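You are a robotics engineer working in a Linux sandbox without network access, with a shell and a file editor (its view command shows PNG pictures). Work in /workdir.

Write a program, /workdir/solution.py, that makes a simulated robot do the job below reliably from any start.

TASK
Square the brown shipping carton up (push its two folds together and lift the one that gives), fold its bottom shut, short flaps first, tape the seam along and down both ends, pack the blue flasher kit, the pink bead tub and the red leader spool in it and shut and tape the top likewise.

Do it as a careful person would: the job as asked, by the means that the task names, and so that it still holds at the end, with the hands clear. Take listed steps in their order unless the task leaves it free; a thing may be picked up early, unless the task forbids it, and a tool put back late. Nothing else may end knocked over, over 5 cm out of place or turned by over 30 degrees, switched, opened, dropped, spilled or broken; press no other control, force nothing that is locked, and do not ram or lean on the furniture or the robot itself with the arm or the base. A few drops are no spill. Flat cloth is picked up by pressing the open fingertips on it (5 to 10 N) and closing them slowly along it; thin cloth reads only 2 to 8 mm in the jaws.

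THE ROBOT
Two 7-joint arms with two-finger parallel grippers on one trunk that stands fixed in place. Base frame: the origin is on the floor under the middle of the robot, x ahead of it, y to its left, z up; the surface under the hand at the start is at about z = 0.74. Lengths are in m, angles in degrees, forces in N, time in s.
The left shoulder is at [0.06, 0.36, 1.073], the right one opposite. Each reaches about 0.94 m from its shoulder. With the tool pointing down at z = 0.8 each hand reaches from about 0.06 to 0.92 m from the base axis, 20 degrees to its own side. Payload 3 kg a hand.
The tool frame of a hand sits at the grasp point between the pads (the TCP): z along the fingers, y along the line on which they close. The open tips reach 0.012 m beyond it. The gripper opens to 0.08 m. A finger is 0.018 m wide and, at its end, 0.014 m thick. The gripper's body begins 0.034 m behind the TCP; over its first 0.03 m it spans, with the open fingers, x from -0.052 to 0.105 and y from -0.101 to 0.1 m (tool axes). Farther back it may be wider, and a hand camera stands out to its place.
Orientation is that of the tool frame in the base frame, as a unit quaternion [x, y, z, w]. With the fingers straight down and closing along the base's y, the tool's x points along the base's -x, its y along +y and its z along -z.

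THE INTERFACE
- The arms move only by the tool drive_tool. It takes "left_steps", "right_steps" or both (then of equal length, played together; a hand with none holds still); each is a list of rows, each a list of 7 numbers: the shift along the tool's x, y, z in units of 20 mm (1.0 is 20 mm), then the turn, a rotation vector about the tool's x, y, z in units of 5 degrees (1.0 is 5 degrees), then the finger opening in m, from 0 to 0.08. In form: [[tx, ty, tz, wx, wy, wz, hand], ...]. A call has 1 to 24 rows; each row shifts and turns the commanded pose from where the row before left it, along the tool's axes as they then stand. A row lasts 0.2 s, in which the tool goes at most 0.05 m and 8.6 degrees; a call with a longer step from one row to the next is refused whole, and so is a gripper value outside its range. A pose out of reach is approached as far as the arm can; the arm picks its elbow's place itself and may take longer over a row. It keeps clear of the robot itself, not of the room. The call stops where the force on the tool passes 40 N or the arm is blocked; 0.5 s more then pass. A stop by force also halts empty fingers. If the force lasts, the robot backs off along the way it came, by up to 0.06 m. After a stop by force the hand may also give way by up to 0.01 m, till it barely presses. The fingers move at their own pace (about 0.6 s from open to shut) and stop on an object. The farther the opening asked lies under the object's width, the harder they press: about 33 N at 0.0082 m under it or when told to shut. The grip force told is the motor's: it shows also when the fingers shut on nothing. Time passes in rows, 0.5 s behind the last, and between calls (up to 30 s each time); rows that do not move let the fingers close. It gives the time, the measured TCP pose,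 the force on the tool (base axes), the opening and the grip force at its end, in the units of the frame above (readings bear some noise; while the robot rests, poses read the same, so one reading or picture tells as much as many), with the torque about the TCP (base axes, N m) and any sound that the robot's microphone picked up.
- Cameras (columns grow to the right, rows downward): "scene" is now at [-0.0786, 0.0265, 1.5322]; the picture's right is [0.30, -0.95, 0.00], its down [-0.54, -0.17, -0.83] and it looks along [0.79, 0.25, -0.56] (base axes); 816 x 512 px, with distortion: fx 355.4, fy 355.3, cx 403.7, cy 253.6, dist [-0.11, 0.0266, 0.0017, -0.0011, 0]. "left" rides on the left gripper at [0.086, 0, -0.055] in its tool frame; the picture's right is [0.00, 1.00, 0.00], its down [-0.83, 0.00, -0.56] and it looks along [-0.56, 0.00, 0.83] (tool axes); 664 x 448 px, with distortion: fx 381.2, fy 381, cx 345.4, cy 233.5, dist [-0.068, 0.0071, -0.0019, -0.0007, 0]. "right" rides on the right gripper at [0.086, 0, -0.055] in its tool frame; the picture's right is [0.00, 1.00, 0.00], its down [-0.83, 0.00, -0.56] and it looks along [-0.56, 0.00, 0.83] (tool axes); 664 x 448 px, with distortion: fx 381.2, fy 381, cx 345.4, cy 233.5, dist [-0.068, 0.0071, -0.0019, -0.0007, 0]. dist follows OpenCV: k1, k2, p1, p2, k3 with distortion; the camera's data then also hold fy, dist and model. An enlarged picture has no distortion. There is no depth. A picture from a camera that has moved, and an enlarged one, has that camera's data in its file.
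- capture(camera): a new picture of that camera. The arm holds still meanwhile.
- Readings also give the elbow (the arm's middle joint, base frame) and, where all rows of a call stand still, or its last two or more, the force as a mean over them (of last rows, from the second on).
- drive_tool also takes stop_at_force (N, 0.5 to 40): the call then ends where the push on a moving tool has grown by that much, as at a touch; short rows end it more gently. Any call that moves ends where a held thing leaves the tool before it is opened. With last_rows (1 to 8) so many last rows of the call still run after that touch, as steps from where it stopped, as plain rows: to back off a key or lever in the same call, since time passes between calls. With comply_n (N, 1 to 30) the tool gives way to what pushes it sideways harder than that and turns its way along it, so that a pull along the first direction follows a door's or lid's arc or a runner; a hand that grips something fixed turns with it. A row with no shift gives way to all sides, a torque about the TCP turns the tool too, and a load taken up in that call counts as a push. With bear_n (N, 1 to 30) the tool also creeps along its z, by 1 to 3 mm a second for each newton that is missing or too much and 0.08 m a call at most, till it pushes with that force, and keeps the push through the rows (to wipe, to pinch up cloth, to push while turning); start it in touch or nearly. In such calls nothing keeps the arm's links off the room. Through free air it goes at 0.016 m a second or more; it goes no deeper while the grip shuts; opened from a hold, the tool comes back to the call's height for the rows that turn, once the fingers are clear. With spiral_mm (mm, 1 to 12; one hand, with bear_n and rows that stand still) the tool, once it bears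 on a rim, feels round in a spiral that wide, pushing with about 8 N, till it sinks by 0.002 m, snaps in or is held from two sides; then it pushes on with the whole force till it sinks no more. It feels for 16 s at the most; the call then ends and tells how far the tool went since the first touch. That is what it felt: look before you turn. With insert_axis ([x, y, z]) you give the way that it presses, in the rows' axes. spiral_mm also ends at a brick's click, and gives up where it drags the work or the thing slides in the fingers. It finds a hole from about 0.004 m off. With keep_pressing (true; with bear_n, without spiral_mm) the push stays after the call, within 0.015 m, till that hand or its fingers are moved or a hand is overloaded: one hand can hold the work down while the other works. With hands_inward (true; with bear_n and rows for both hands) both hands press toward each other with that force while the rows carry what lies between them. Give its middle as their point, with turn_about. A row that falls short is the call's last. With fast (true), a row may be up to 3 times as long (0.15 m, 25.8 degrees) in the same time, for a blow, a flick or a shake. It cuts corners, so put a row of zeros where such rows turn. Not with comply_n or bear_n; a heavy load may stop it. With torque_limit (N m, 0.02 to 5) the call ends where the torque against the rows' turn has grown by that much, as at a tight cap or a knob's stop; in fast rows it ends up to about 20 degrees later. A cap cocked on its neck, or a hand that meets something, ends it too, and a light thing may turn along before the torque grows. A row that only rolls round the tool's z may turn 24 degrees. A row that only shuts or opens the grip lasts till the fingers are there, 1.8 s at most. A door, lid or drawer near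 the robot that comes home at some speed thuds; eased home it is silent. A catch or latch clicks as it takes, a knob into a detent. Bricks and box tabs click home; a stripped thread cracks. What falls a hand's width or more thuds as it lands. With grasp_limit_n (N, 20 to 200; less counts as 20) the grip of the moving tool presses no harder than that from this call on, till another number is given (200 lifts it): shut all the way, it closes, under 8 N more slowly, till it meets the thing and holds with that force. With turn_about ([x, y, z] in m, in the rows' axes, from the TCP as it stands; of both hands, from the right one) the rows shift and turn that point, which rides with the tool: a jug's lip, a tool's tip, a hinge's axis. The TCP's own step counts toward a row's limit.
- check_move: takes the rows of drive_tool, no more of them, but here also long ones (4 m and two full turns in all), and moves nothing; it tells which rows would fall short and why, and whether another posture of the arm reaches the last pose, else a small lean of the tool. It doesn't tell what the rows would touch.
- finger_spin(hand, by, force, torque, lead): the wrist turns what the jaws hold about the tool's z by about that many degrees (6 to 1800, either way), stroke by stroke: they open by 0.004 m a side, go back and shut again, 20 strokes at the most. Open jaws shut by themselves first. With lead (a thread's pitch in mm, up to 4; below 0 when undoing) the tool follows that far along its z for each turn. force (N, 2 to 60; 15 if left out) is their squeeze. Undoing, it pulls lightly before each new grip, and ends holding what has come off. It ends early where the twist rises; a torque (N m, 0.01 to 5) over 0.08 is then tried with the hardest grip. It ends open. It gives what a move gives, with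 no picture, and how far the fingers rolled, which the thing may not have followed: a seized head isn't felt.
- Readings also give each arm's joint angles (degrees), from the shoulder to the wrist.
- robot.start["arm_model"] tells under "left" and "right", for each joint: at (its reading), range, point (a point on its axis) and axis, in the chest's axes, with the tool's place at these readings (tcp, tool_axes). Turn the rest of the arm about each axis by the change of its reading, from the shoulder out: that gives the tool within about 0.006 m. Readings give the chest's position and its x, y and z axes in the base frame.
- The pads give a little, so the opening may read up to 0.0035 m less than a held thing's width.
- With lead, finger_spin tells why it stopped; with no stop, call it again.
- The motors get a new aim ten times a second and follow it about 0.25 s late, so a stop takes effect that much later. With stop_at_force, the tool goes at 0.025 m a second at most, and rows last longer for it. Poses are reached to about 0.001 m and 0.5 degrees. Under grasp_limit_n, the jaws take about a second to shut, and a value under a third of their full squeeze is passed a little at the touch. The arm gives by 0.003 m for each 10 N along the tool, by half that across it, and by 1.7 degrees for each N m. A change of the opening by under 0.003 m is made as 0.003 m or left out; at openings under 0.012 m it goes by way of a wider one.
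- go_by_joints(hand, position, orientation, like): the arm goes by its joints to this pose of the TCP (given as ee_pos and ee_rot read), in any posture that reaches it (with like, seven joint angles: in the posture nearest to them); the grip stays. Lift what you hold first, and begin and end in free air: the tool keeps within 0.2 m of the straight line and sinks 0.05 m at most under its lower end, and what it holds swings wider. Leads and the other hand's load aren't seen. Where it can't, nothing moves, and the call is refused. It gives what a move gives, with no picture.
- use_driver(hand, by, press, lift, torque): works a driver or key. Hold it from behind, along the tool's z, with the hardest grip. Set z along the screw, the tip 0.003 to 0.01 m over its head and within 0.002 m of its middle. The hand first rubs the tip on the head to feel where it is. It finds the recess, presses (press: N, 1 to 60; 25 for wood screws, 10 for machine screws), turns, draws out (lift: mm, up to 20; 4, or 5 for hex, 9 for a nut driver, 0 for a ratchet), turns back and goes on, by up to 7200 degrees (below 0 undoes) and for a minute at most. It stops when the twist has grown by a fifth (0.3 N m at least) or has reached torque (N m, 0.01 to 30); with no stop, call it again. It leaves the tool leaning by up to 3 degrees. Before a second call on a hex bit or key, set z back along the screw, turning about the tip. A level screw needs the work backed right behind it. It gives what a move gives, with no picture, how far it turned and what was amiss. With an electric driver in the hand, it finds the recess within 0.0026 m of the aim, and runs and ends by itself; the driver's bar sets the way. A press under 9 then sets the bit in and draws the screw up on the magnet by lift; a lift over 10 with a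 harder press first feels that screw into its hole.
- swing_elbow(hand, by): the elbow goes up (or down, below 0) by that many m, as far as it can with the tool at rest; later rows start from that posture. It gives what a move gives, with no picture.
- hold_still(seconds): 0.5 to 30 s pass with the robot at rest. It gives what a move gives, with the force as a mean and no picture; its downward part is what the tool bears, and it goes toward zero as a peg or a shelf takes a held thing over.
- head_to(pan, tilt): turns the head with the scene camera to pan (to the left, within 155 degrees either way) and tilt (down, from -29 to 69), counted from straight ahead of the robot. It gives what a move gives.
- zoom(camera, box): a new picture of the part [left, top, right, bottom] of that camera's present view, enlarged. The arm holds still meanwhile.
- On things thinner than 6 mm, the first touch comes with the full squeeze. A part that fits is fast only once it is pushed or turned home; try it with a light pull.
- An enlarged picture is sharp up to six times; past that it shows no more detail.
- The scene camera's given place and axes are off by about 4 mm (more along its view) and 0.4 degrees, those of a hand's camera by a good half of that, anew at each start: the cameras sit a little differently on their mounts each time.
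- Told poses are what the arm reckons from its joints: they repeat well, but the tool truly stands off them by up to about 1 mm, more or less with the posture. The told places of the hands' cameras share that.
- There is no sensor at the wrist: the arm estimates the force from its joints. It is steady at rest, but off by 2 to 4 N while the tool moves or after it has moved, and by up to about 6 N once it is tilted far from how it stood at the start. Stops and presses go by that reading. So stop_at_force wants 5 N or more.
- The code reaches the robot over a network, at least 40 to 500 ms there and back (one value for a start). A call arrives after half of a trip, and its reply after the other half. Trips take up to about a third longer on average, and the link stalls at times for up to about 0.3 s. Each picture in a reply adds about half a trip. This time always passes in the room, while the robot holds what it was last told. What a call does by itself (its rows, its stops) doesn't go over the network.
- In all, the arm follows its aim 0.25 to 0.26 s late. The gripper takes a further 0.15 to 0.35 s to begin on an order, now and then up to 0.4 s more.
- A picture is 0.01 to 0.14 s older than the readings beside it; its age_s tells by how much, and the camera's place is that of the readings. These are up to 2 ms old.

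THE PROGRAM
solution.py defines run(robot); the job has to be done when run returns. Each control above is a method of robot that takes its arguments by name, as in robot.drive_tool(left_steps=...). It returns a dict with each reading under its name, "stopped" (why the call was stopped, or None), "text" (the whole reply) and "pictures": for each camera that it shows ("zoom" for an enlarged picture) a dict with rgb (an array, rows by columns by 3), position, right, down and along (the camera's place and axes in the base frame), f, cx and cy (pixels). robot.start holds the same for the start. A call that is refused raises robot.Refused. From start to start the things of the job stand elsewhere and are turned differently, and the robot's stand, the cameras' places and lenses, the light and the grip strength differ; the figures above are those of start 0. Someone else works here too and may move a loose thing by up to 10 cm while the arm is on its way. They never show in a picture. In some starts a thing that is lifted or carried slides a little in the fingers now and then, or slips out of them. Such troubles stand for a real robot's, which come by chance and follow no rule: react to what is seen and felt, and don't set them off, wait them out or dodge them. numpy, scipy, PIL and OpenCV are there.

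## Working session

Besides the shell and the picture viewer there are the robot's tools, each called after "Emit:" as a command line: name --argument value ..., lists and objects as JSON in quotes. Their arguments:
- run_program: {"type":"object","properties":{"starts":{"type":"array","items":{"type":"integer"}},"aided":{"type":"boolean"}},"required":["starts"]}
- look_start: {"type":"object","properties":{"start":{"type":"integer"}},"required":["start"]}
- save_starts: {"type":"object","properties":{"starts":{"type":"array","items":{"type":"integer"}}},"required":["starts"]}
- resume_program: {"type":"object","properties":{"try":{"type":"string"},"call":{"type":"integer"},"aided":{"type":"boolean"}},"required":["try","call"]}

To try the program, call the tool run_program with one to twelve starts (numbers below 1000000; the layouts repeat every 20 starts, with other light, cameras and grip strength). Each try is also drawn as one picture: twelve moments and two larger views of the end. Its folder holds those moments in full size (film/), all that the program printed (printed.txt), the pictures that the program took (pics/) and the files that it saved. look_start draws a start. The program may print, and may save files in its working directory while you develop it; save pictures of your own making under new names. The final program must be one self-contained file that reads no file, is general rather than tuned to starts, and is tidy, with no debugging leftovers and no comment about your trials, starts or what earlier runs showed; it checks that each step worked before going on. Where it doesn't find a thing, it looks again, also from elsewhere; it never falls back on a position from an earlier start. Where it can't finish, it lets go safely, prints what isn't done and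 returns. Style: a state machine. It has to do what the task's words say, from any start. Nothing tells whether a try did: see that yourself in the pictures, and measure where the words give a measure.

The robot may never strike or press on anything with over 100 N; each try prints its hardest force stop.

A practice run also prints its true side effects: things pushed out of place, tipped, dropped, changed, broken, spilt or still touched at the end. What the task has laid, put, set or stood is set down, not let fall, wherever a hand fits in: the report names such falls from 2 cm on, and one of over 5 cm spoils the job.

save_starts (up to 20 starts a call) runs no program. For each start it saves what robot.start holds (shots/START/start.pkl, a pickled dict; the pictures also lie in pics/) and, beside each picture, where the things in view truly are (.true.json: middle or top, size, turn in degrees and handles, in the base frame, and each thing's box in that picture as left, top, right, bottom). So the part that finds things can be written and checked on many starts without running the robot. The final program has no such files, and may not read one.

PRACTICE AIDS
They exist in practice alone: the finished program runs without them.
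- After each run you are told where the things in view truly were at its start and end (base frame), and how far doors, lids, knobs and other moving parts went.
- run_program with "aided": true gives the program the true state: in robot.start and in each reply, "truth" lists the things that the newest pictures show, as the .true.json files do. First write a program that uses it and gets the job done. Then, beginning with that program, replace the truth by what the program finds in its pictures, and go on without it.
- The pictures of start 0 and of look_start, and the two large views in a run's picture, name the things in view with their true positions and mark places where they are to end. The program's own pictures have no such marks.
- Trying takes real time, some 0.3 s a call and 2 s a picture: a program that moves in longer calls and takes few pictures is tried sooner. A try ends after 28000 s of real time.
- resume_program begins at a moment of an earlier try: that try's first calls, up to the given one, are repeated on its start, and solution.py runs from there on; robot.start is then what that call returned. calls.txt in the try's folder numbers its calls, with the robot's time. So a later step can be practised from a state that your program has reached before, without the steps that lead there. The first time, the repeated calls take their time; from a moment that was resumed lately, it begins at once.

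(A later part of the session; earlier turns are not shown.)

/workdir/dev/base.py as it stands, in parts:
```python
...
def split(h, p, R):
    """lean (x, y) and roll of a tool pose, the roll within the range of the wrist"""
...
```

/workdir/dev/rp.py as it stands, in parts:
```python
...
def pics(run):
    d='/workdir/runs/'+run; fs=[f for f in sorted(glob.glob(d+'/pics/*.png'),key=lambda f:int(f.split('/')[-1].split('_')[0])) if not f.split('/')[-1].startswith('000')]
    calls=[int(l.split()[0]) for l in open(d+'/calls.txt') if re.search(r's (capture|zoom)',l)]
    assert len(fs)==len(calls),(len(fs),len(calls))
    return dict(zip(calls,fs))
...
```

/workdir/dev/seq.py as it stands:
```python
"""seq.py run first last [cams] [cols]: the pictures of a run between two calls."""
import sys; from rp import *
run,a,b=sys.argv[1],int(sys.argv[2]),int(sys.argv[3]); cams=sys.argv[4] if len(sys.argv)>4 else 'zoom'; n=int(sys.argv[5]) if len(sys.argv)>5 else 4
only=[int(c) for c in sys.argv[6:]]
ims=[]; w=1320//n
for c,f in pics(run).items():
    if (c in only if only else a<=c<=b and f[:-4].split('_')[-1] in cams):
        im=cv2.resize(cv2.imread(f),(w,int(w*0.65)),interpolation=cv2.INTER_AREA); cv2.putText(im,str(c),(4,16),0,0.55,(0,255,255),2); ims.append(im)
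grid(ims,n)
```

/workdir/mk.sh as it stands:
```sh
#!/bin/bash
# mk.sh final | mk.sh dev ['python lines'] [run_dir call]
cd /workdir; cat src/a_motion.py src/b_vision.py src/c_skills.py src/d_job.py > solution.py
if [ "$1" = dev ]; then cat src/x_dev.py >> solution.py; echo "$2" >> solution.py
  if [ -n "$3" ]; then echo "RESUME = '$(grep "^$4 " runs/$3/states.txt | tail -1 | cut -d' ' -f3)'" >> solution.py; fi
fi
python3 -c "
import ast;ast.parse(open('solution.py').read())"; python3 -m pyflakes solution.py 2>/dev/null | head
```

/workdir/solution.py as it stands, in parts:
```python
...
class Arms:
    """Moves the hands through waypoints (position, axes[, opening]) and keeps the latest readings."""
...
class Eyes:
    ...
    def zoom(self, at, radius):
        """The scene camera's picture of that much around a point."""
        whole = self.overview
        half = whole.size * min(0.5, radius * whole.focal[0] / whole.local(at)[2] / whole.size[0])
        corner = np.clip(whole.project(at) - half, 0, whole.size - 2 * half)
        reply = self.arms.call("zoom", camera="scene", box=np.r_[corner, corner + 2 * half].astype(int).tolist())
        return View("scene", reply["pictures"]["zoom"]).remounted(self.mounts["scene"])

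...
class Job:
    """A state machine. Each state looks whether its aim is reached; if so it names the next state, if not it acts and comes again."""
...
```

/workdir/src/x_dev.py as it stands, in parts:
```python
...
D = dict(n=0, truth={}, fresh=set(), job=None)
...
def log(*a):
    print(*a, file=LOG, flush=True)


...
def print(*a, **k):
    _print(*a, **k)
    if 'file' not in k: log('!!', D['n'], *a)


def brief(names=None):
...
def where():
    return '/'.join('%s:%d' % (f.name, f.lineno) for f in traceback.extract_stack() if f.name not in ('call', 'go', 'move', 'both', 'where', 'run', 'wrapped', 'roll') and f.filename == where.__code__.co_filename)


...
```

View /tmp/a.png

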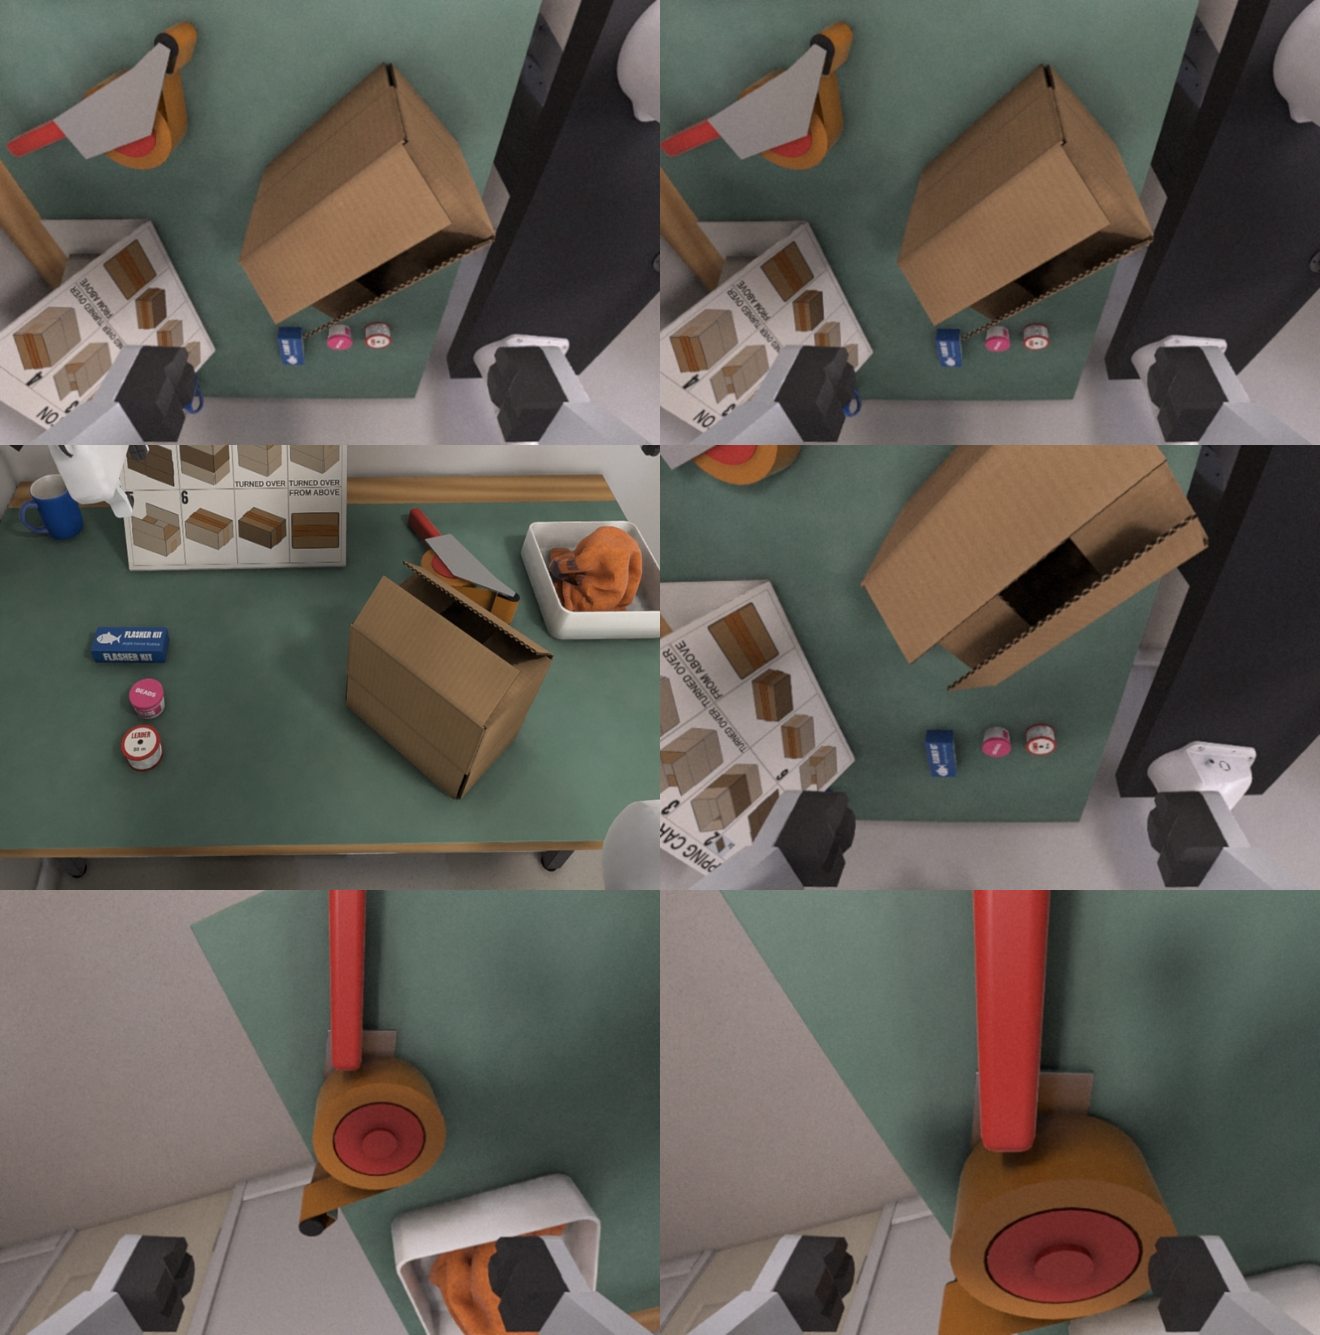

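```bash
cd /workdir; for r in runs/07[3-9]* runs/080*; do n=$(grep -c "left the tool" $r/printed.txt); [ "$n" != 0 ] && echo "$r $n: $(grep 'left the tool' $r/printed.txt | cut -c1-40 | tr '\n' '|')"; done; echo; ls -d runs/07[3-9]* runs/080* | wc -l; grep -h "left the tool" runs/07*/log.txt | grep stop | grep -v '^!!' | cut -c1-330
```

```text
runs/076_start11 2: tape: stopped in row 3 (right hand): the|lay_gun_aside: stopped in row 6 (right h|
runs/080_start23 2: pack: stopped in row 7 (left hand): the |pack: stopped in row 23 (left hand): the|
runs/080_start28 1: tape: stopped (right hand): the held thi|

29
  stop 136 tape:1254/pick_gun:1157/take_gun:943 stopped in row 3 (right hand): the held thing left the tool; the commanded pose is now the measured one [] [-0.  1.  0.] [1. 2. 1.] [0.45 0.18 1.15] [ 0.393 -0.604  0.85 ]
  stop 258 lay_gun_aside:1263/lay_gun:947 stopped in row 6 (right hand): the held thing left the tool; the commanded pose is now the measured one [] [-2. -0.  2.] [ 2. -1.  1.] [ 0.383 -0.162  1.073] [ 0.347 -0.429  1.115]
```

```bash
cd /workdir; cat dev/col.py; cat dev/fake.py; cat dev/kin.py; cat dev/vt.py
```

```text
from base import *
def _box(lo,hi,s=0.004):
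    ax=[np.linspace(a,b,max(2,int((b-a)/s)+1)) for a,b in zip(lo,hi)]
    P=np.stack(np.meshgrid(*ax,indexing='ij'),-1).reshape(-1,3)
    return P[(np.isclose(P,lo)|np.isclose(P,hi)).any(1)]
def hand(gap=0):
    g=gap/2
    f=np.vstack([_box([-0.009,g,-0.006],[0.009,g+0.014,0.012],0.003),_box([-0.0105,g+0.003,-0.034],[0.0105,g+0.026,-0.018]),_box([-0.01,g,-0.018],[0.01,g+0.019,-0.006])])
    cam=_box([-0.016,-0.021,-0.009],[0.016,0.021,0.009])@np.array([[0.826,0,0.563],[0,1,0],[-0.563,0,0.826]])+[0.093,0,-0.068]
    a=np.linspace(0,6.28,40)
    l7=np.array([[0.046*math.cos(t),0.046*math.sin(t),z] for t in a for z in np.linspace(-0.11,-0.26,20)])
    return dict(finger=np.vstack([f,f*[1,-1,1]]),body=np.vstack([_box([-0.02,-0.102,-0.06],[0.02,0.102,-0.034]),_box([-0.032,-0.102,-0.11],[0.032,0.102,-0.06],0.006)]),
        black=_box([-0.053,-0.02,-0.082],[-0.03,0.02,-0.046]),cam=np.vstack([cam,_box([0.03,-0.015,-0.11],[0.09,0.015,-0.085])]),l7=l7)
def sd(P,c,R,h):
    q=np.abs((P-c)@R)-h
    return (np.linalg.norm(np.maximum(q,0),axis=1)+np.minimum(q.max(1),0)).min()
def plates(H,ang):
    """Carton frame: x=w (away), y=u (left); H = height of the upper crease; ang=(left,right,near,far) inward flap angles."""
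    out={}
    for name,n,half,ln,dz,a in (('L',Y,0.1117,0.075,-0.003,ang[0]),('R',-Y,0.1117,0.075,-0.003,ang[1]),('N',-X,0.0767,0.11,0.001,ang[2]),('F',X,0.0767,0.11,0.001,ang[3])):
        t=np.cross(Z,n)
        out['w'+name]=(n*half+Z*(H+dz)/2,np.column_stack([n,t,Z]),np.array([0.0018,ln,(H+dz)/2]))
        e=Z*cos(a)-n*sin(a)
        out['f'+name]=(n*half+Z*(H+dz)+e*0.0375,np.column_stack([np.cross(t,e),t,e]),np.array([0.0018,ln-0.003,0.0375]))
    out['table']=(-Z*0.05,np.eye(3),np.array([1,1,0.05]))
    return out
def check(p,R,gap,pl,lim=0.012):
    s=[]
    for k,P in hand(gap).items():
        W=P@R.T+p
        for n,b in pl.items():
            d=sd(W,*b)
            if d<lim: s.append('%s-%s %.0f'%(k,n,d*1000))
    return ', '.join(s)
from scipy.spatial import cKDTree
def hh(A,B,lim=0.03):
    s=[]
    for k,P in hand(A[2]).items():
        T=cKDTree(P@A[1].T+A[0])
        for n,Q in hand(B[2]).items():
            d=T.query(Q@B[1].T+B[0])[0].min()
            if d<lim: s.append('%s/%s %.0f'%(k,n,d*1000))
    return ', '.join(s)
import sys; sys.path.insert(0,'/workdir/dev')
import numpy as np, math
from scipy.spatial.transform import Rotation as Rot
from kin import LA,RA
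ARM={'left':LA,'right':RA}
class Fake:
    W=0.3; centre=0.0
    def __init__(s,ql,qr):
        s.q={'left':np.array(ql,float),'right':np.array(qr,float)}; s.aim={h:ARM[h].fk(s.q[h])[:2] for h in ARM}
        s.open={'left':0.08,'right':0.08}; s.trace=[]; s.t=0; s.start=s.reply()
    def reply(s,text=''):
        r={'stopped':None,'text':text,'t':s.t}
        for h in ARM:
            p,R,P,_=ARM[h].fk(s.q[h])
            r.update({h+'_ee_pos':p,h+'_ee_rot':Rot.from_matrix(R).as_quat(),h+'_force':np.zeros(3),h+'_torque':np.zeros(3),h+'_gripper_width':s.open[h],h+'_grip_force':0,h+'_joint angles':list(s.q[h].round(1)),h+'_elbow':P[3]})
        return r
    def step(s,h,p,R):
        A=ARM[h]; q=s.q[h]
        for k in range(5):
            x,Rx,P,ax=A.fk(q)
            e=np.r_[p-x,s.W*Rot.from_matrix(R@Rx.T).as_rotvec()]
            if np.abs(e).max()<2e-4: break
            J=np.vstack([np.cross(ax,x-P).T,s.W*ax.T])
            for _ in range(2):
                d=J.T@np.linalg.solve(J@J.T+1e-4*np.eye(6),e)
                n=np.abs(d).max()
                if n>0.3:d*=0.3/n
                over=(q+np.degrees(d)<A.rng[:,0])|(q+np.degrees(d)>A.rng[:,1])
                if not over.any(): break
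                J=J*~over
            q=np.clip(q+np.degrees(d),A.rng[:,0],A.rng[:,1])
        s.q[h]=q; x,Rx,P,_=A.fk(q)
        return np.linalg.norm(p-x)+0.1*Rot.from_matrix(R@Rx.T).magnitude()
    def drive_tool(s,left_steps=None,right_steps=None,**kw):
        rows={h:r for h,r in (('left',left_steps),('right',right_steps)) if r}; bad=''
        for k in range(len(next(iter(rows.values())))):
            for h,r in rows.items():
                p,R=s.aim[h]; r=np.array(r[k]); assert np.linalg.norm(r[:3])<=2.5 and np.linalg.norm(r[3:6])<=1.72,r
                s.aim[h]=(p+R@r[:3]*0.02,R@Rot.from_rotvec(r[3:6]*5,degrees=True).as_matrix()); s.open[h]=r[6]
                if s.step(h,*s.aim[h])>0.003: bad=h+' out of reach'
            s.trace.append({h:(s.q[h].copy(),s.open[h]) for h in ARM}); s.t+=0.2
        s.t+=0.7
        return s.reply(bad)
    def go_by_joints(s,hand,position,orientation,like):
        R=Rot.from_quat(orientation).as_matrix(); q0=s.q[hand]; s.q[hand]=np.array(like,float)
        for _ in range(5): s.step(hand,np.array(position),R)
        q1=s.q[hand]; s.aim[hand]=(np.array(position),R)
        for k in np.linspace(0,1,8):
            s.q[hand]=q0+(q1-q0)*k; s.trace.append({h:(s.q[h].copy(),s.open[h]) for h in ARM})
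        s.t+=3
        return s.reply()
    def hold_still(s,seconds): s.t+=seconds; return s.reply()
if __name__=='__main__':
    np.set_printoptions(precision=1,suppress=True)
    exec(open('/workdir/src/a_motion.py').read()); exec(open('/workdir/src/c_skills.py').read())
    f=Fake([-11.7,-15.5,29.8,122.6,18.5,68.6,-79.0],[-11.3,-16.9,-0.5,125.1,9.9,73.9,-104.7]); a=Arms(f)
    gun=Place(spot(0.625,-0.405),heading(7))
    list(take_gun(a,gun))
    for t in tape_seam(a,Place(spot(0.542,-0.129),heading(23)),0.1775): print(t[:5],f.q['left'],f.q['right'])
    put_gun_back(a,gun); print(f.q,'\n true [-34.3, 23.3, 79.8, 120.7, -20.2, 30.6, -12.6] [-20.9, 10.4, 13.6, 130.7, -3.7, 39.2, -11.7]')
    f=Fake([-27.9,14.4,72.1,121.4,-3.0,28.9,-24.4],[-20.9, 10.4, 13.6, 130.7, -3.7, 39.2, -11.7]); a=Arms(f)
    a.both(lambda s, _: (np.array([0.515, -0.134 + 0.29 * s, 1.15]), tool(leaning(-s * Y, 10), s * Y), 0.08), [0])
    for t in f.trace[::2]: print(t['left'][0],t['right'][0],LA.fk(t['left'][0])[2][3]*100)
    print('true row 10 [-82.2, 24.8, 116.8, 124.6, -14.3, 56.1, -42.2] [-22.3, -11.5, 11.6, 129.5, 10.4, 63.2, -81.3]',LA.fk([-82.2, 24.8, 116.8, 124.6, -14.3, 56.1, -42.2])[2][3]*100)
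def _swing(s,hand,by):
    A=ARM[hand]; q=s.q[hand]; z0=A.fk(q)[2][3][2]
    for k in range(200):
        x,Rx,P,ax=A.fk(q); J=np.vstack([np.cross(ax,x-P).T,ax.T]); n=np.linalg.svd(J)[2][-1]
        dz=A.fk(q+n)[2][3][2]-P[3][2]; n=n*np.sign(dz*by)
        s.q[hand]=q+2*n; s.step(hand,*s.aim[hand]); z=A.fk(s.q[hand])[2][3][2]
        if (z-P[3][2])*np.sign(by)<2e-5 or abs(z-z0)>abs(by): break
        q=s.q[hand]
        if k%3==0: s.trace.append({h:(s.q[h].copy(),s.open[h]) for h in ARM})
    s.swung=(z0,z,s.q[hand].copy()); return s.reply()
Fake.swing_elbow=_swing
import pickle, sys
sys.path.insert(0,'/workdir/dev')
from base import *
S=pickle.load(open('/workdir/shots/0/start.pkl','rb'))
CH=np.array([0,0,1.0731])
def rodr(a,t):
    K=np.array([[0,-a[2],a[1]],[a[2],0,-a[0]],[-a[1],a[0],0]])
    return np.eye(3)+math.sin(t)*K+(1-math.cos(t))*K@K
class Arm:
    def __init__(s,h):
        m=S['arm_model'][h]; s.at=np.array(m['at']); s.rng=np.array(m['range']); s.pt=np.array(m['point'])+CH
        s.ax=np.array([unit(a) for a in m['axis']]); s.tcp=np.array(m['tcp'])+CH; s.R0=np.array(m['tool_axes']).T
    def fk(s,q):
        R=np.eye(3);t=np.zeros(3);P=[];A=[]
        for i in range(7):
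            P.append(R@s.pt[i]+t);A.append(R@s.ax[i])
            r=rodr(s.ax[i],math.radians(q[i]-s.at[i]))
            t=t+R@(s.pt[i]-r@s.pt[i]);R=R@r
        return R@s.tcp+t,R@s.R0,np.array(P),np.array(A)
    def ik(s,p,R,q0,it=60,centre=0.05):
        q=np.array(q0,float); mid=s.rng.mean(1); half=(s.rng[:,1]-s.rng[:,0])/2
        for k in range(it):
            x,Rx,P,A=s.fk(q)
            e=np.r_[p-x,0.3*Rot.from_matrix(R@Rx.T).as_rotvec()]
            J=np.vstack([np.cross(A,x-P).T,0.3*A.T])
            Ji=J.T@np.linalg.inv(J@J.T+1e-4*np.eye(6))
            g=-((q-mid)/half)**5*centre*10 if k<it-6 else np.zeros(7)
            d=Ji@e+(np.eye(7)-Ji@J)@g
            n=np.abs(d).max()
            if n>0.3:d*=0.3/n
            q=np.clip(q+np.degrees(d),s.rng[:,0],s.rng[:,1])
        x,Rx,P,A=s.fk(q)
        return q,np.linalg.norm(p-x),np.degrees(Rot.from_matrix(R@Rx.T).magnitude()),P
    def follow(s,poses,q0,verbose=True,n=6):
        q=np.array(q0,float);out=[]
        for p,R,*_ in poses:
            x,Rx,_,_=s.fk(q); rv=Rot.from_matrix(R@Rx.T).as_rotvec(); worst=999
            for k in range(1,n+1):
                q,e,a,P=s.ik(x+(p-x)*k/n,Rot.from_rotvec(rv*k/n).as_matrix()@Rx,q,it=14)
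                worst=min(worst,np.minimum(q-s.rng[:,0],s.rng[:,1]-q).min())
            if verbose: print(np.round(p,3),np.round(q).astype(int),'err %.4f %.1f margin %.0f'%(e,a,worst),'elbow',np.round(P[3],2),'wrist',np.round(P[5],2))
            out.append((q,e,a,worst))
        return out
LA,RA=Arm('left'),Arm('right')
import pickle,glob,sys,time,numpy as np
exec(open('/workdir/src/a_motion.py').read()); exec(open('/workdir/src/b_vision.py').read())
np.set_printoptions(precision=1,suppress=True,linewidth=220)
N='brown shipping carton'
def load(f,cams=('left','right','scene')):
    tag,pics,T,r=pickle.load(open(f,'rb'))
    vs=[View(c,p) for c,p in pics.items() if c in cams]
    for v,p in zip(vs,[p for c,p in pics.items() if c in cams]):
        K=np.array([[v.focal[0],0,v.centre[0]],[0,v.focal[1],v.centre[1]],[0,0,1]]); v.rgb=cv2.undistort(p['rgb'],K,np.array(p.get('dist',[0]*5),float))
    return tag,vs,T,r
def stance(tag):
    if tag in('first','flat','dragged','lying','drag_hover','open_hover','stand_hover'): return 'lying'
    if tag=='lying_shut': return 'side'
    return 'bottom' if tag.startswith('bottom') else 'top'
def truth(tag,TT):
    st=stance(tag); T={n[22:]:t for n,t in TT.items() if n.startswith(N)}
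    c=lambda n:np.array(T[n]['centre'])
    skew=T['left wall']['now'] if 'left wall' in T else T['right wall']['now'] if 'right wall' in T else 180-T['back wall']['now']
    yaw=T['']['yaw']+180
    if st in('lying','side'): return np.array([*c('')[:2],yaw,*([skew] if st=='lying' else [])])
    if 'left wall' not in T or 'right wall' not in T: return np.zeros(8)*np.nan
    u=unit((c('left wall')-c('right wall'))*[1,1,0]); at=(c('left wall')+c('right wall'))/2
    k='bottom' if st=='bottom' else 'top'
    a=lambda n:T[n+' '+k+' flap']['now'] if n+' '+k+' flap' in T else 90
    nf=('front','back') if st=='bottom' else ('back','front')
    return np.array([*at[:2],azimuth(u),180-skew if st=='bottom' else skew,a(nf[0]),a(nf[1]),a('left'),a('right')])
def draw(vs,items,out,H=448):
    ims=[]
    for v in vs:
        im=cv2.resize(v.rgb[:,:,::-1],None,fx=1,fy=1)
        for m,p in items:
            mask=outline(v,m.bodies(p))[1]
            cv2.drawContours(im,cv2.findContours(mask,cv2.RETR_LIST,cv2.CHAIN_APPROX_NONE)[0],-1,(255,0,255),1)
        ims.append(cv2.resize(im,(int(H*1.5),H),interpolation=cv2.INTER_AREA))
    im=np.hstack(ims)
    if out: cv2.imwrite(out,im)
    return im
def err(p,t):
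    e=p-t; e[:2]*=1000; return e
```

```bash
cd /workdir; cat runs/080_start38/printed.txt; cd dev; python3 -c "
from rp import *
P=pics('080_start38'); print({c:f.split('_')[-1][:-4][0] for c,f in P.items()})"; awk '{printf "%s:%s ",$1,$4}' ../runs/080_start38/calls.txt | sed 's/drive_tool/d/g;s/go_by_joints/J/g;s/swing_elbow/E/g;s/capture/c/g;s/hold_still/h/g' | cut -c600-1700
```

```text
check_tape: the tape on the bottom has a gap
check_tape: the tape on the bottom has a gap
Giving up: the tape does not stick all along
Not done: tape the bottom; pack the blue flasher kit; pack the pink bead tub; pack the red leader spool; fold the top shut; tape the top
{2: 's', 6: 'l', 7: 'r', 8: 'z', 10: 'r', 12: 'r', 23: 'r', 27: 'l', 28: 'r', 29: 'z', 42: 'l', 43: 'r', 44: 'z', 64: 'l', 65: 'r', 66: 'z', 78: 'l', 79: 'r', 80: 'z', 91: 'l', 92: 'r', 93: 'z', 119: 'l', 120: 'r', 121: 'z', 132: 'l', 133: 'r', 134: 'z', 136: 'r', 138: 'r', 179: 'r', 183: 'l', 184: 'r', 185: 'z', 196: 'l', 197: 'r', 198: 'z', 209: 'l', 210: 'r', 211: 'z', 213: 'r', 215: 'r', 257: 'r', 261: 'l', 262: 'r', 263: 'z', 274: 'l', 275: 'r', 276: 'z', 287: 'l', 288: 'r', 289: 'z', 291: 'r', 293: 'r', 335: 'r', 339: 'l', 340: 'r', 341: 'z', 352: 'l', 353: 'r', 354: 'z', 358: 'r', 360: 'r', 371: 'r'}
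 115:d 116:d 117:J 118:J 119:c 120:c 121:zoom 122:d 123:d 124:d 125:d 126:d 127:d 128:d 129:d 130:J 131:J 132:c 133:c 134:zoom 135:d 136:c 137:d 138:c 139:d 140:d 141:d 142:h 143:d 144:J 145:d 146:d 147:d 148:d 149:d 150:d 151:d 152:d 153:d 154:d 155:d 156:d 157:d 158:d 159:E 160:E 161:d 162:d 163:d 164:d 165:d 166:d 167:d 168:d 169:d 170:d 171:d 172:d 173:d 174:d 175:d 176:d 177:d 178:d 179:c 180:d 181:J 182:J 183:c 184:c 185:zoom 186:d 187:d 188:d 189:d 190:d 191:d 192:d 193:d 194:J 195:J 196:c 197:c 198:zoom 199:d 200:d 201:d 202:d 203:d 204:d 205:d 206:d 207:J 208:J 209:c 210:c 211:zoom 212:d 213:c 214:d 215:c 216:d 217:d 218:d 219:h 220:d 221:J 222:d 223:d 224:d 225:d 226:d 227:d 228:d 229:d 230:d 231:d 232:d 233:d 234:d 235:d 236:d 237:E 238:E 239:d 240:d 241:d 242:d 243:d 244:d 245:d 246:d 247:d 248:d 249:d 250:d 251:d 252:d 253:d 254:d 255:d 256:d 257:c 258:d 259:J 260:J 261:c 262:c 263:zoom 264:d 265:d 266:d 267:d 268:d 269:d 270:d 271:d 272:J 273:J 274:c 275:c 276:zoom 277:d 278:d 279:d 280:d 281:d 282:d 283:d 284:d 285:J 286:J 287:c 288:c 289:zoom 290:d 291:c 292:d 293:c 29
```

```bash
cd /workdir/dev; python3 seq.py 080_start38 0 0 x 3 132 133 134 183 184 185 196 197 198 352 353 354
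```

```text
(no output)
```

View /tmp/a.png

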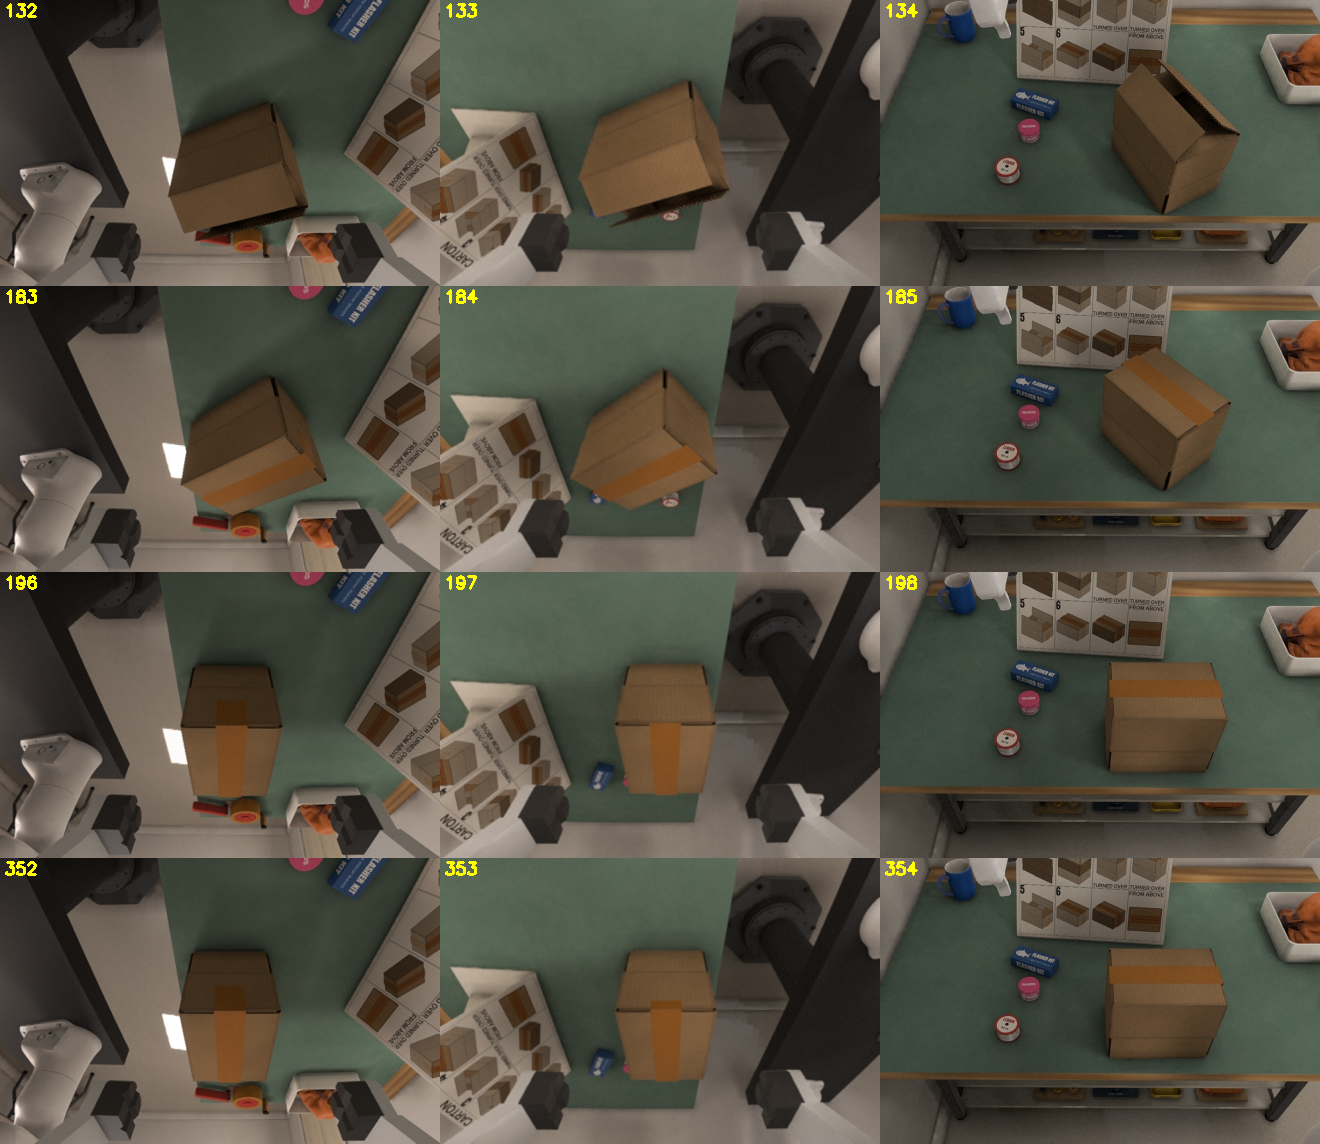

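```bash
cd /workdir; cp solution.py /workdir/dev/final_080.py; cat >> src/x_dev.py <<'EOF'


def film(*functions, radius=0.35):
    inner = Arms.call
    def filmed(self, name, **kw):
        try:
            return inner(self, name, **kw)
        finally:
            if name in ('drive_tool', 'go_by_joints') and any(f.name in functions for f in traceback.extract_stack()):
                D['job'].eyes.zoom(D['job'].eyes.middle + 0.1 * Z, radius); log('  film', D['n'], where(), brief()); D['fresh'] = set()
    Arms.call = filmed
_init = Job.__init__
def job_init(self, robot): D['job'] = self; _init(self, robot)
Job.__init__ = job_init
EOF
./mk.sh dev 'STOP_AT=("check_tape","bottom"); film("tape_seam")'
```

```text
(no output)
```

Emit:
run_program --starts '[38]' --aided true

```text
start 38: the program ran to its end; ended at 496 s after 225 calls; force stops 0; side effects: none; picture: runs/081_start38/film.png
truly, at the start (base frame, m): brown shipping carton middle [0.574, -0.055, 0.742], turned -93.0 degrees; blue flasher kit middle [0.713, 0.132, 0.755], turned -114.0 degrees; brown shipping carton inside top [0.529, -0.053, 0.818], turned -93.0 degrees; pink bead tub middle [0.615, 0.137, 0.757], turned -87.0 degrees; red leader spool middle [0.495, 0.177, 0.756], turned -108.0 degrees; brown shipping carton back bottom flap middle [0.477, -0.2, 0.751], turned to 0.0 degrees (shut 90.0, open 0.0); brown shipping carton right bottom flap middle [0.479, -0.236, 0.744], turned to -0.0 degrees (shut 90.0, open 0.0); brown shipping carton back wall middle [0.566, -0.205, 0.751], turned to 178.0 degrees (shut 90.0, open 0.0); brown shipping carton back top flap middle [0.654, -0.21, 0.751], turned to 0.0 degrees (shut 90.0, open 0.0); brown shipping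 carton front bottom flap middle [0.485, -0.051, 0.742], turned to 0.0 degrees (shut 90.0, open 0.0); brown shipping carton left bottom flap middle [0.491, -0.016, 0.748], turned to 0.0 degrees (shut 90.0, open 0.0); red tape gun middle [0.584, -0.41, 0.769], turned 2.0 degrees; brown shipping carton left wall middle [0.576, -0.02, 0.748], turned to 2.0 degrees (shut 90.0, open 0.0); brown shipping carton front top flap middle [0.662, -0.06, 0.742], turned to 0.0 degrees (shut 90.0, open 0.0); brown shipping carton left top flap middle [0.66, -0.025, 0.748], turned to 0.0 degrees (shut 90.0, open 0.0)
truly, at the end (base frame, m): brown shipping carton middle [0.43, -0.165, 0.866], turned -90.0 degrees; blue flasher kit middle [0.713, 0.132, 0.755], turned -114.0 degrees; brown shipping carton inside top [0.506, -0.165, 0.911], turned -90.0 degrees; pink bead tub middle [0.615, 0.137, 0.757], turned -87.0 degrees; red leader spool middle [0.495, 0.177, 0.756], turned -108.0 degrees; brown shipping carton left bottom flap middle [0.507, -0.092, 0.913], turned to 90.0 degrees (shut 90.0, open 0.0); brown shipping carton right bottom flap middle [0.506, -0.239, 0.913], turned to 90.0 degrees (shut 90.0, open 0.0); brown shipping carton left wall middle [0.507, -0.053, 0.866], turned to 89.9 degrees (shut 90.0, open 0.0); brown shipping carton right wall middle [0.506, -0.277, 0.866], turned to 89.9 degrees (shut 90.0, open 0.0); brown shipping carton front bottom flap middle [0.468, -0.165, 0.917], turned to 90.3 degrees (shut 90.0, open 0.0); brown shipping carton back bottom flap middle [0.545, -0.165, 0.917], turned to 90.2 degrees (shut 90.0, open 0.0); brown shipping carton left top flap middle [0.507, -0.054, 0.782], turned to 0.1 degrees (shut 90.0, open 0.0); brown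 shipping carton right top flap middle [0.506, -0.277, 0.782], turned to -0.1 degrees (shut 90.0, open 0.0); brown shipping carton back wall middle [0.583, -0.165, 0.866], turned to 90.1 degrees (shut 90.0, open 0.0); red tape gun middle [0.53, -0.666, 0.769], turned -20.0 degrees
truly, parts that move: brown shipping carton back bottom flap turns from 90 (shut) to 0 (open) degrees: 0 at the start, 0 to 90.3 on the way, 90.2 at the end; brown shipping carton right bottom flap turns from 90 (shut) to 0 (open) degrees: -0 at the start, -0 to 111 on the way, 90 at the end; brown shipping carton back wall turns from 90 (shut) to 0 (open) degrees: 178 at the start, 45 to 178 on the way, 90.1 at the end; brown shipping carton back top flap turns from 90 (shut) to 0 (open) degrees: 0 at the start, 0 to 2.7 on the way, 0.3 at the end; brown shipping carton front bottom flap turns from 90 (shut) to 0 (open) degrees: 0 at the start, 0 to 90.3 on the way, 90.3 at the end; brown shipping carton left bottom flap turns from 90 (shut) to 0 (open) degrees: 0 at the start, 0 to 110.4 on the way, 90 at the end; brown shipping carton left wall turns from 90 (shut) to 0 (open) degrees: 2 at the start, 2 to 135 on the way, 89.9 at the end; brown shipping carton front top flap turns from 90 (shut) to 0 (open) degrees: 0 at the start, -6 to 10.9 on the way, 0.8 at the end
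Not done: tape the bottom; pack the blue flasher kit; pack the pink bead tub; pack the red leader spool; fold the top shut; tape the top; put the tape gun back
```

```bash
cd /workdir; sed -n '/^-- tape /,/^-- lay_gun_aside/p' runs/081_start38/log.txt | sed 's/tape:[0-9]*\///' | cut -c1-190
```

```text
-- tape bottom call 134 t 318
  seen 134 bottom [ 521 -190   27   90   52   52   88   88] 0.89 1s
  close 136 flat [ 535 -666  -20] 0.77 kit[0.713, 0.132, 0.755] y-114 t0 C[0.489, -0.121, 0.866] y-153 t90 bbf=51 fbf=50 lbf=87 lw=90 rbf=87 tub[0.615, 0.137, 0.757] y-87 t0 spool[0.495, 0.1
  close 138 flat [ 535 -666  -20] 0.83 kit[0.713, 0.132, 0.755] y-114 t0 C[0.489, -0.121, 0.866] y-153 t90 bbf=51 fbf=50 lbf=87 lw=90 rbf=87 tub[0.615, 0.137, 0.757] y-87 t0 spool[0.495, 0.1
     144 tape_seam:990/go_by_joints:265/filmed:1487  [  1.   0. -10.] g30 [-33  56  51  50  29 111  79]
  film 145 tape_seam:990/go_by_joints:265/filmed:1490 kit[0.713, 0.132, 0.755] y-114 t0 C[0.489, -0.121, 0.866] y-153 t90 bbf=51 fbf=50 lbf=87 lw=90 rbf=87 tub[0.615, 0.137, 0.757] y-87 t0 s
     146 tape_seam:991/filmed:1487  [-1.  0. -9.] g29 [-33  55  51  51  30 110  79]
  film 147 tape_seam:991/filmed:1490 kit[0.713, 0.132, 0.755] y-114 t0 C[0.489, -0.121, 0.866] y-153 t90 bbf=51 fbf=50 lbf=87 lw=90 rbf=87 tub[0.615, 0.137, 0.757] y-87 t0 spool[0.495, 0.177
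     148 tape_seam:992/filmed:1487  [-1. -1. -8.] g29 [-33  55  51  51  30 110  79]
  film 149 tape_seam:992/filmed:1490 kit[0.713, 0.132, 0.755] y-114 t0 C[0.489, -0.121, 0.866] y-153 t90 bbf=51 fbf=50 lbf=87 lw=90 rbf=87 tub[0.615, 0.137, 0.757] y-87 t0 spool[0.495, 0.177
     150 tape_seam:993/filmed:1487  [-1. -1. -8.] g29 [-33  56  50  51  30 110  80]
  film 151 tape_seam:993/filmed:1490 kit[0.713, 0.132, 0.755] y-114 t0 C[0.488, -0.121, 0.866] y-153 t90 bbf=66 fbf=66 lbf=88 lw=90 rbf=88 tub[0.615, 0.137, 0.757] y-87 t0 spool[0.495, 0.177
     152 tape_seam:994/filmed:1487  [-2. -1. -8.] g29 [-33  56  50  51  30 110  80]
  film 153 tape_seam:994/filmed:1490 kit[0.713, 0.132, 0.755] y-114 t0 C[0.489, -0.122, 0.866] y-153 t90 bbf=90 fbf=90 lbf=90 lw=90 rbf=90 tub[0.615, 0.137, 0.757] y-87 t0 spool[0.495, 0.177
     154 tape_seam:995/filmed:1487  [ 0.  1. -7.] g29 [-27  53  50  78  32  84  73]
  film 155 tape_seam:995/filmed:1490 kit[0.713, 0.132, 0.755] y-114 t0 C[0.489, -0.122, 0.866] y-153 t90 bbf=90 fbf=90 lbf=90 lw=90 rbf=90 tub[0.615, 0.137, 0.757] y-87 t0 spool[0.495, 0.177
     156 tape_seam:996/filmed:1487 rr [ 5.  2. -9.] g29 [-30  46  51  81  35  88  78]
  film 157 tape_seam:996/filmed:1490 kit[0.713, 0.132, 0.755] y-114 t0 C[0.489, -0.122, 0.866] y-153 t90 bbf=90 fbf=90 lbf=90 lw=90 rbf=90 tub[0.615, 0.137, 0.757] y-87 t0 spool[0.495, 0.177
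     158 tape_seam:996/filmed:1487  [ 5.  3. -7.] g29 [-30  46  51  80  35  89  79]
  film 159 tape_seam:996/filmed:1490 kit[0.713, 0.132, 0.755] y-114 t0 C[0.489, -0.122, 0.866] y-153 t90 bbf=90 fbf=90 lbf=90 lw=90 rbf=90 tub[0.615, 0.137, 0.757] y-87 t0 spool[0.495, 0.177
     160 tape_seam:998/filmed:1487 r [ 1.  1. -8.] g30 [-35  42  54  86  37  87  75]
  film 161 tape_seam:998/filmed:1490 kit[0.713, 0.132, 0.755] y-114 t0 C[0.489, -0.122, 0.866] y-153 t90 bbf=90 fbf=90 lbf=90 lw=90 rbf=90 tub[0.615, 0.137, 0.757] y-87 t0 spool[0.495, 0.177
     162 tape_seam:999/press:695/filmed:1487  [ 1.  0. -8.] g29 [-35  42  54  86  37  87  75]
  film 163 tape_seam:999/press:695/filmed:1490 kit[0.713, 0.132, 0.755] y-114 t0 C[0.489, -0.122, 0.866] y-153 t90 bbf=90 fbf=90 lbf=90 lw=90 rbf=90 tub[0.615, 0.137, 0.757] y-87 t0 spool[0.
     164 tape_seam:999/press:695/filmed:1487  [ 1.  1. -4.] g29 [-34  43  54  86  36  87  75]
  film 165 tape_seam:999/press:695/filmed:1490 kit[0.713, 0.132, 0.755] y-114 t0 C[0.489, -0.122, 0.866] y-153 t90 bbf=90 fbf=90 lbf=90 lw=90 rbf=90 tub[0.615, 0.137, 0.757] y-87 t0 spool[0.
     166 tape_seam:999/press:695/filmed:1487  [2. 0. 2.] g29 [-34  43  54  86  36  87  75]
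  film 167 tape_seam:999/press:695/filmed:1490 kit[0.713, 0.132, 0.755] y-114 t0 C[0.489, -0.122, 0.866] y-153 t90 bbf=90 fbf=90 lbf=90 lw=90 rbf=90 tub[0.615, 0.137, 0.757] y-87 t0 spool[0.
     168 tape_seam:1001/filmed:1487 r [2. 1. 0.] g29 [-41  36  57  96  40  85  67]
  film 169 tape_seam:1001/filmed:1490 kit[0.713, 0.132, 0.755] y-114 t0 C[0.489, -0.122, 0.866] y-153 t90 bbf=90 fbf=90 lbf=90 lw=90 rbf=90 tub[0.615, 0.137, 0.757] y-87 t0 spool[0.495, 0.17
     170 tape_seam:1003/filmed:1487  [1. 0. 1.] g29 [-41  36  57  96  40  86  68]
  film 171 tape_seam:1003/filmed:1490 kit[0.713, 0.132, 0.755] y-114 t0 C[0.488, -0.121, 0.866] y-153 t90 bbf=90 fbf=90 lbf=90 lw=90 rbf=90 tub[0.615, 0.137, 0.757] y-87 t0 spool[0.495, 0.17
     172 tape_seam:1004/filmed:1487  [ 1. -0.  0.] g28 [-41  36  57  96  40  86  68]
  film 173 tape_seam:1004/filmed:1490 kit[0.713, 0.132, 0.755] y-114 t0 C[0.489, -0.121, 0.866] y-153 t90 bbf=90 fbf=90 lbf=90 lw=90 rbf=90 tub[0.615, 0.137, 0.757] y-87 t0 spool[0.495, 0.17
     174 tape_seam:1005/raise_elbow:253/filmed:1487  [ 1. -0.  0.] g28 [-16  25  22  94  56  96  60]
     175 tape_seam:1005/raise_elbow:253/filmed:1487  [ 1. -0.  1.] g29 [-16  25  22  94  56  96  60]
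     176 tape_seam:1006/filmed:1487 rrr [ 3.  1. 12.] g29 [-24  -3  18 129  61 101  27]
  film 177 tape_seam:1006/filmed:1490 kit[0.713, 0.132, 0.755] y-114 t0 C[0.489, -0.121, 0.866] y-153 t90 bbf=90 fbf=90 lbf=90 lw=90 rbf=90 tub[0.615, 0.137, 0.757] y-87 t0 spool[0.495, 0.17
     178 tape_seam:1006/filmed:1487 rrrr [ 2.  2. -3.] g29 [-29 -22   5 156  55 108 -15]
  film 179 tape_seam:1006/filmed:1490 kit[0.713, 0.132, 0.755] y-114 t0 C[0.489, -0.121, 0.866] y-153 t90 bbf=90 fbf=90 lbf=90 lw=90 rbf=90 tub[0.615, 0.137, 0.757] y-87 t0 spool[0.495, 0.17
     180 tape_seam:1006/filmed:1487  [ 0. -0. -6.] g29 [-32 -23   0 162  50 108 -30]
  film 181 tape_seam:1006/filmed:1490 kit[0.713, 0.132, 0.755] y-114 t0 C[0.489, -0.121, 0.866] y-153 t90 bbf=90 fbf=90 lbf=90 lw=90 rbf=90 tub[0.615, 0.137, 0.757] y-87 t0 spool[0.495, 0.17
     182 tape_seam:1008/filmed:1487  [-0. -0. -7.] g29 [-32 -21  -2 163  48 108 -36]
  film 183 tape_seam:1008/filmed:1490 kit[0.713, 0.132, 0.755] y-114 t0 C[0.489, -0.121, 0.866] y-153 t90 bbf=90 fbf=90 lbf=90 lw=90 rbf=90 tub[0.615, 0.137, 0.757] y-87 t0 spool[0.495, 0.17
     184 tape_seam:1009/filmed:1487  [-14.  -8.   6.] g29 [-31 -11  -2 164  47 102 -47]
  film 185 tape_seam:1009/filmed:1490 kit[0.713, 0.132, 0.755] y-114 t0 C[0.498, -0.116, 0.866] y-148 t90 bbf=90 fbf=90 lbf=90 lw=90 rbf=90 tub[0.615, 0.137, 0.757] y-87 t0 spool[0.495, 0.17
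     186 tape_seam:1011/filmed:1487  [-13.  -8.   5.] g29 [-29 -15   0 162  50 102 -32]
  film 187 tape_seam:1011/filmed:1490 kit[0.713, 0.132, 0.755] y-114 t0 C[0.502, -0.114, 0.866] y-143 t90 bbf=90 fbf=90 ftf=-6 lbf=90 lw=90 rbf=90 tub[0.615, 0.137, 0.757] y-87 t0 spool[0.49
     188 tape_seam:1011/filmed:1487  [-1. -2. -1.] g21 [-28 -16   2 160  51 102 -26]
  film 189 tape_seam:1011/filmed:1490 kit[0.713, 0.132, 0.755] y-114 t0 C[0.499, -0.116, 0.866] y-143 t90 bbf=90 fbf=90 ftf=-5 lbf=90 lw=90 rbf=90 tub[0.615, 0.137, 0.757] y-87 t0 spool[0.49
     190 tape_seam:1011/filmed:1487  [-1. -1. -8.] g29 [-28 -16   3 159  52 102 -19]
  film 191 tape_seam:1011/filmed:1490 kit[0.713, 0.132, 0.755] y-114 t0 C[0.499, -0.116, 0.866] y-143 t90 bbf=90 fbf=90 ftf=-5 lbf=90 lw=90 rbf=90 tub[0.615, 0.137, 0.757] y-87 t0 spool[0.49
     192 tape_seam:1011/filmed:1487  [-1. -1. -7.] g29 [-27 -16   4 157  53 102 -14]
  film 193 tape_seam:1011/filmed:1490 kit[0.713, 0.132, 0.755] y-114 t0 C[0.499, -0.116, 0.866] y-143 t90 bbf=90 fbf=90 ftf=-5 lbf=90 lw=90 rbf=90 tub[0.615, 0.137, 0.757] y-87 t0 spool[0.49
     194 tape_seam:1011/filmed:1487  [-1. -0. -8.] g29 [-26 -15   6 155  54 101  -8]
  film 195 tape_seam:1011/filmed:1490 kit[0.713, 0.132, 0.755] y-114 t0 C[0.499, -0.116, 0.866] y-143 t90 bbf=90 fbf=90 ftf=-5 lbf=90 lw=90 rbf=90 tub[0.615, 0.137, 0.757] y-87 t0 spool[0.49
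     196 tape_seam:1014/filmed:1487  [ 2.  1. -9.] g29 [-31 -23   4 159  48 107  -5]
  film 197 tape_seam:1014/filmed:1490 kit[0.713, 0.132, 0.755] y-114 t0 C[0.499, -0.116, 0.866] y-143 t90 bbf=90 fbf=90 ftf=-5 lbf=90 lw=90 rbf=90 tub[0.615, 0.137, 0.757] y-87 t0 spool[0.49
     198 tape_seam:1015/filmed:1487 s [-1. -0. -9.] g29 [-30 -16   6 137  51 117  22]
  film 199 tape_seam:1015/filmed:1490 kit[0.713, 0.132, 0.755] y-114 t0 C[0.497, -0.115, 0.866] y-142 t90 bbf=90 fbf=90 lbf=90 lw=90 rbf=90 tub[0.615, 0.137, 0.757] y-87 t0 spool[0.495, 0.17
-- lay_gun_aside bottom call 199 t 439
```

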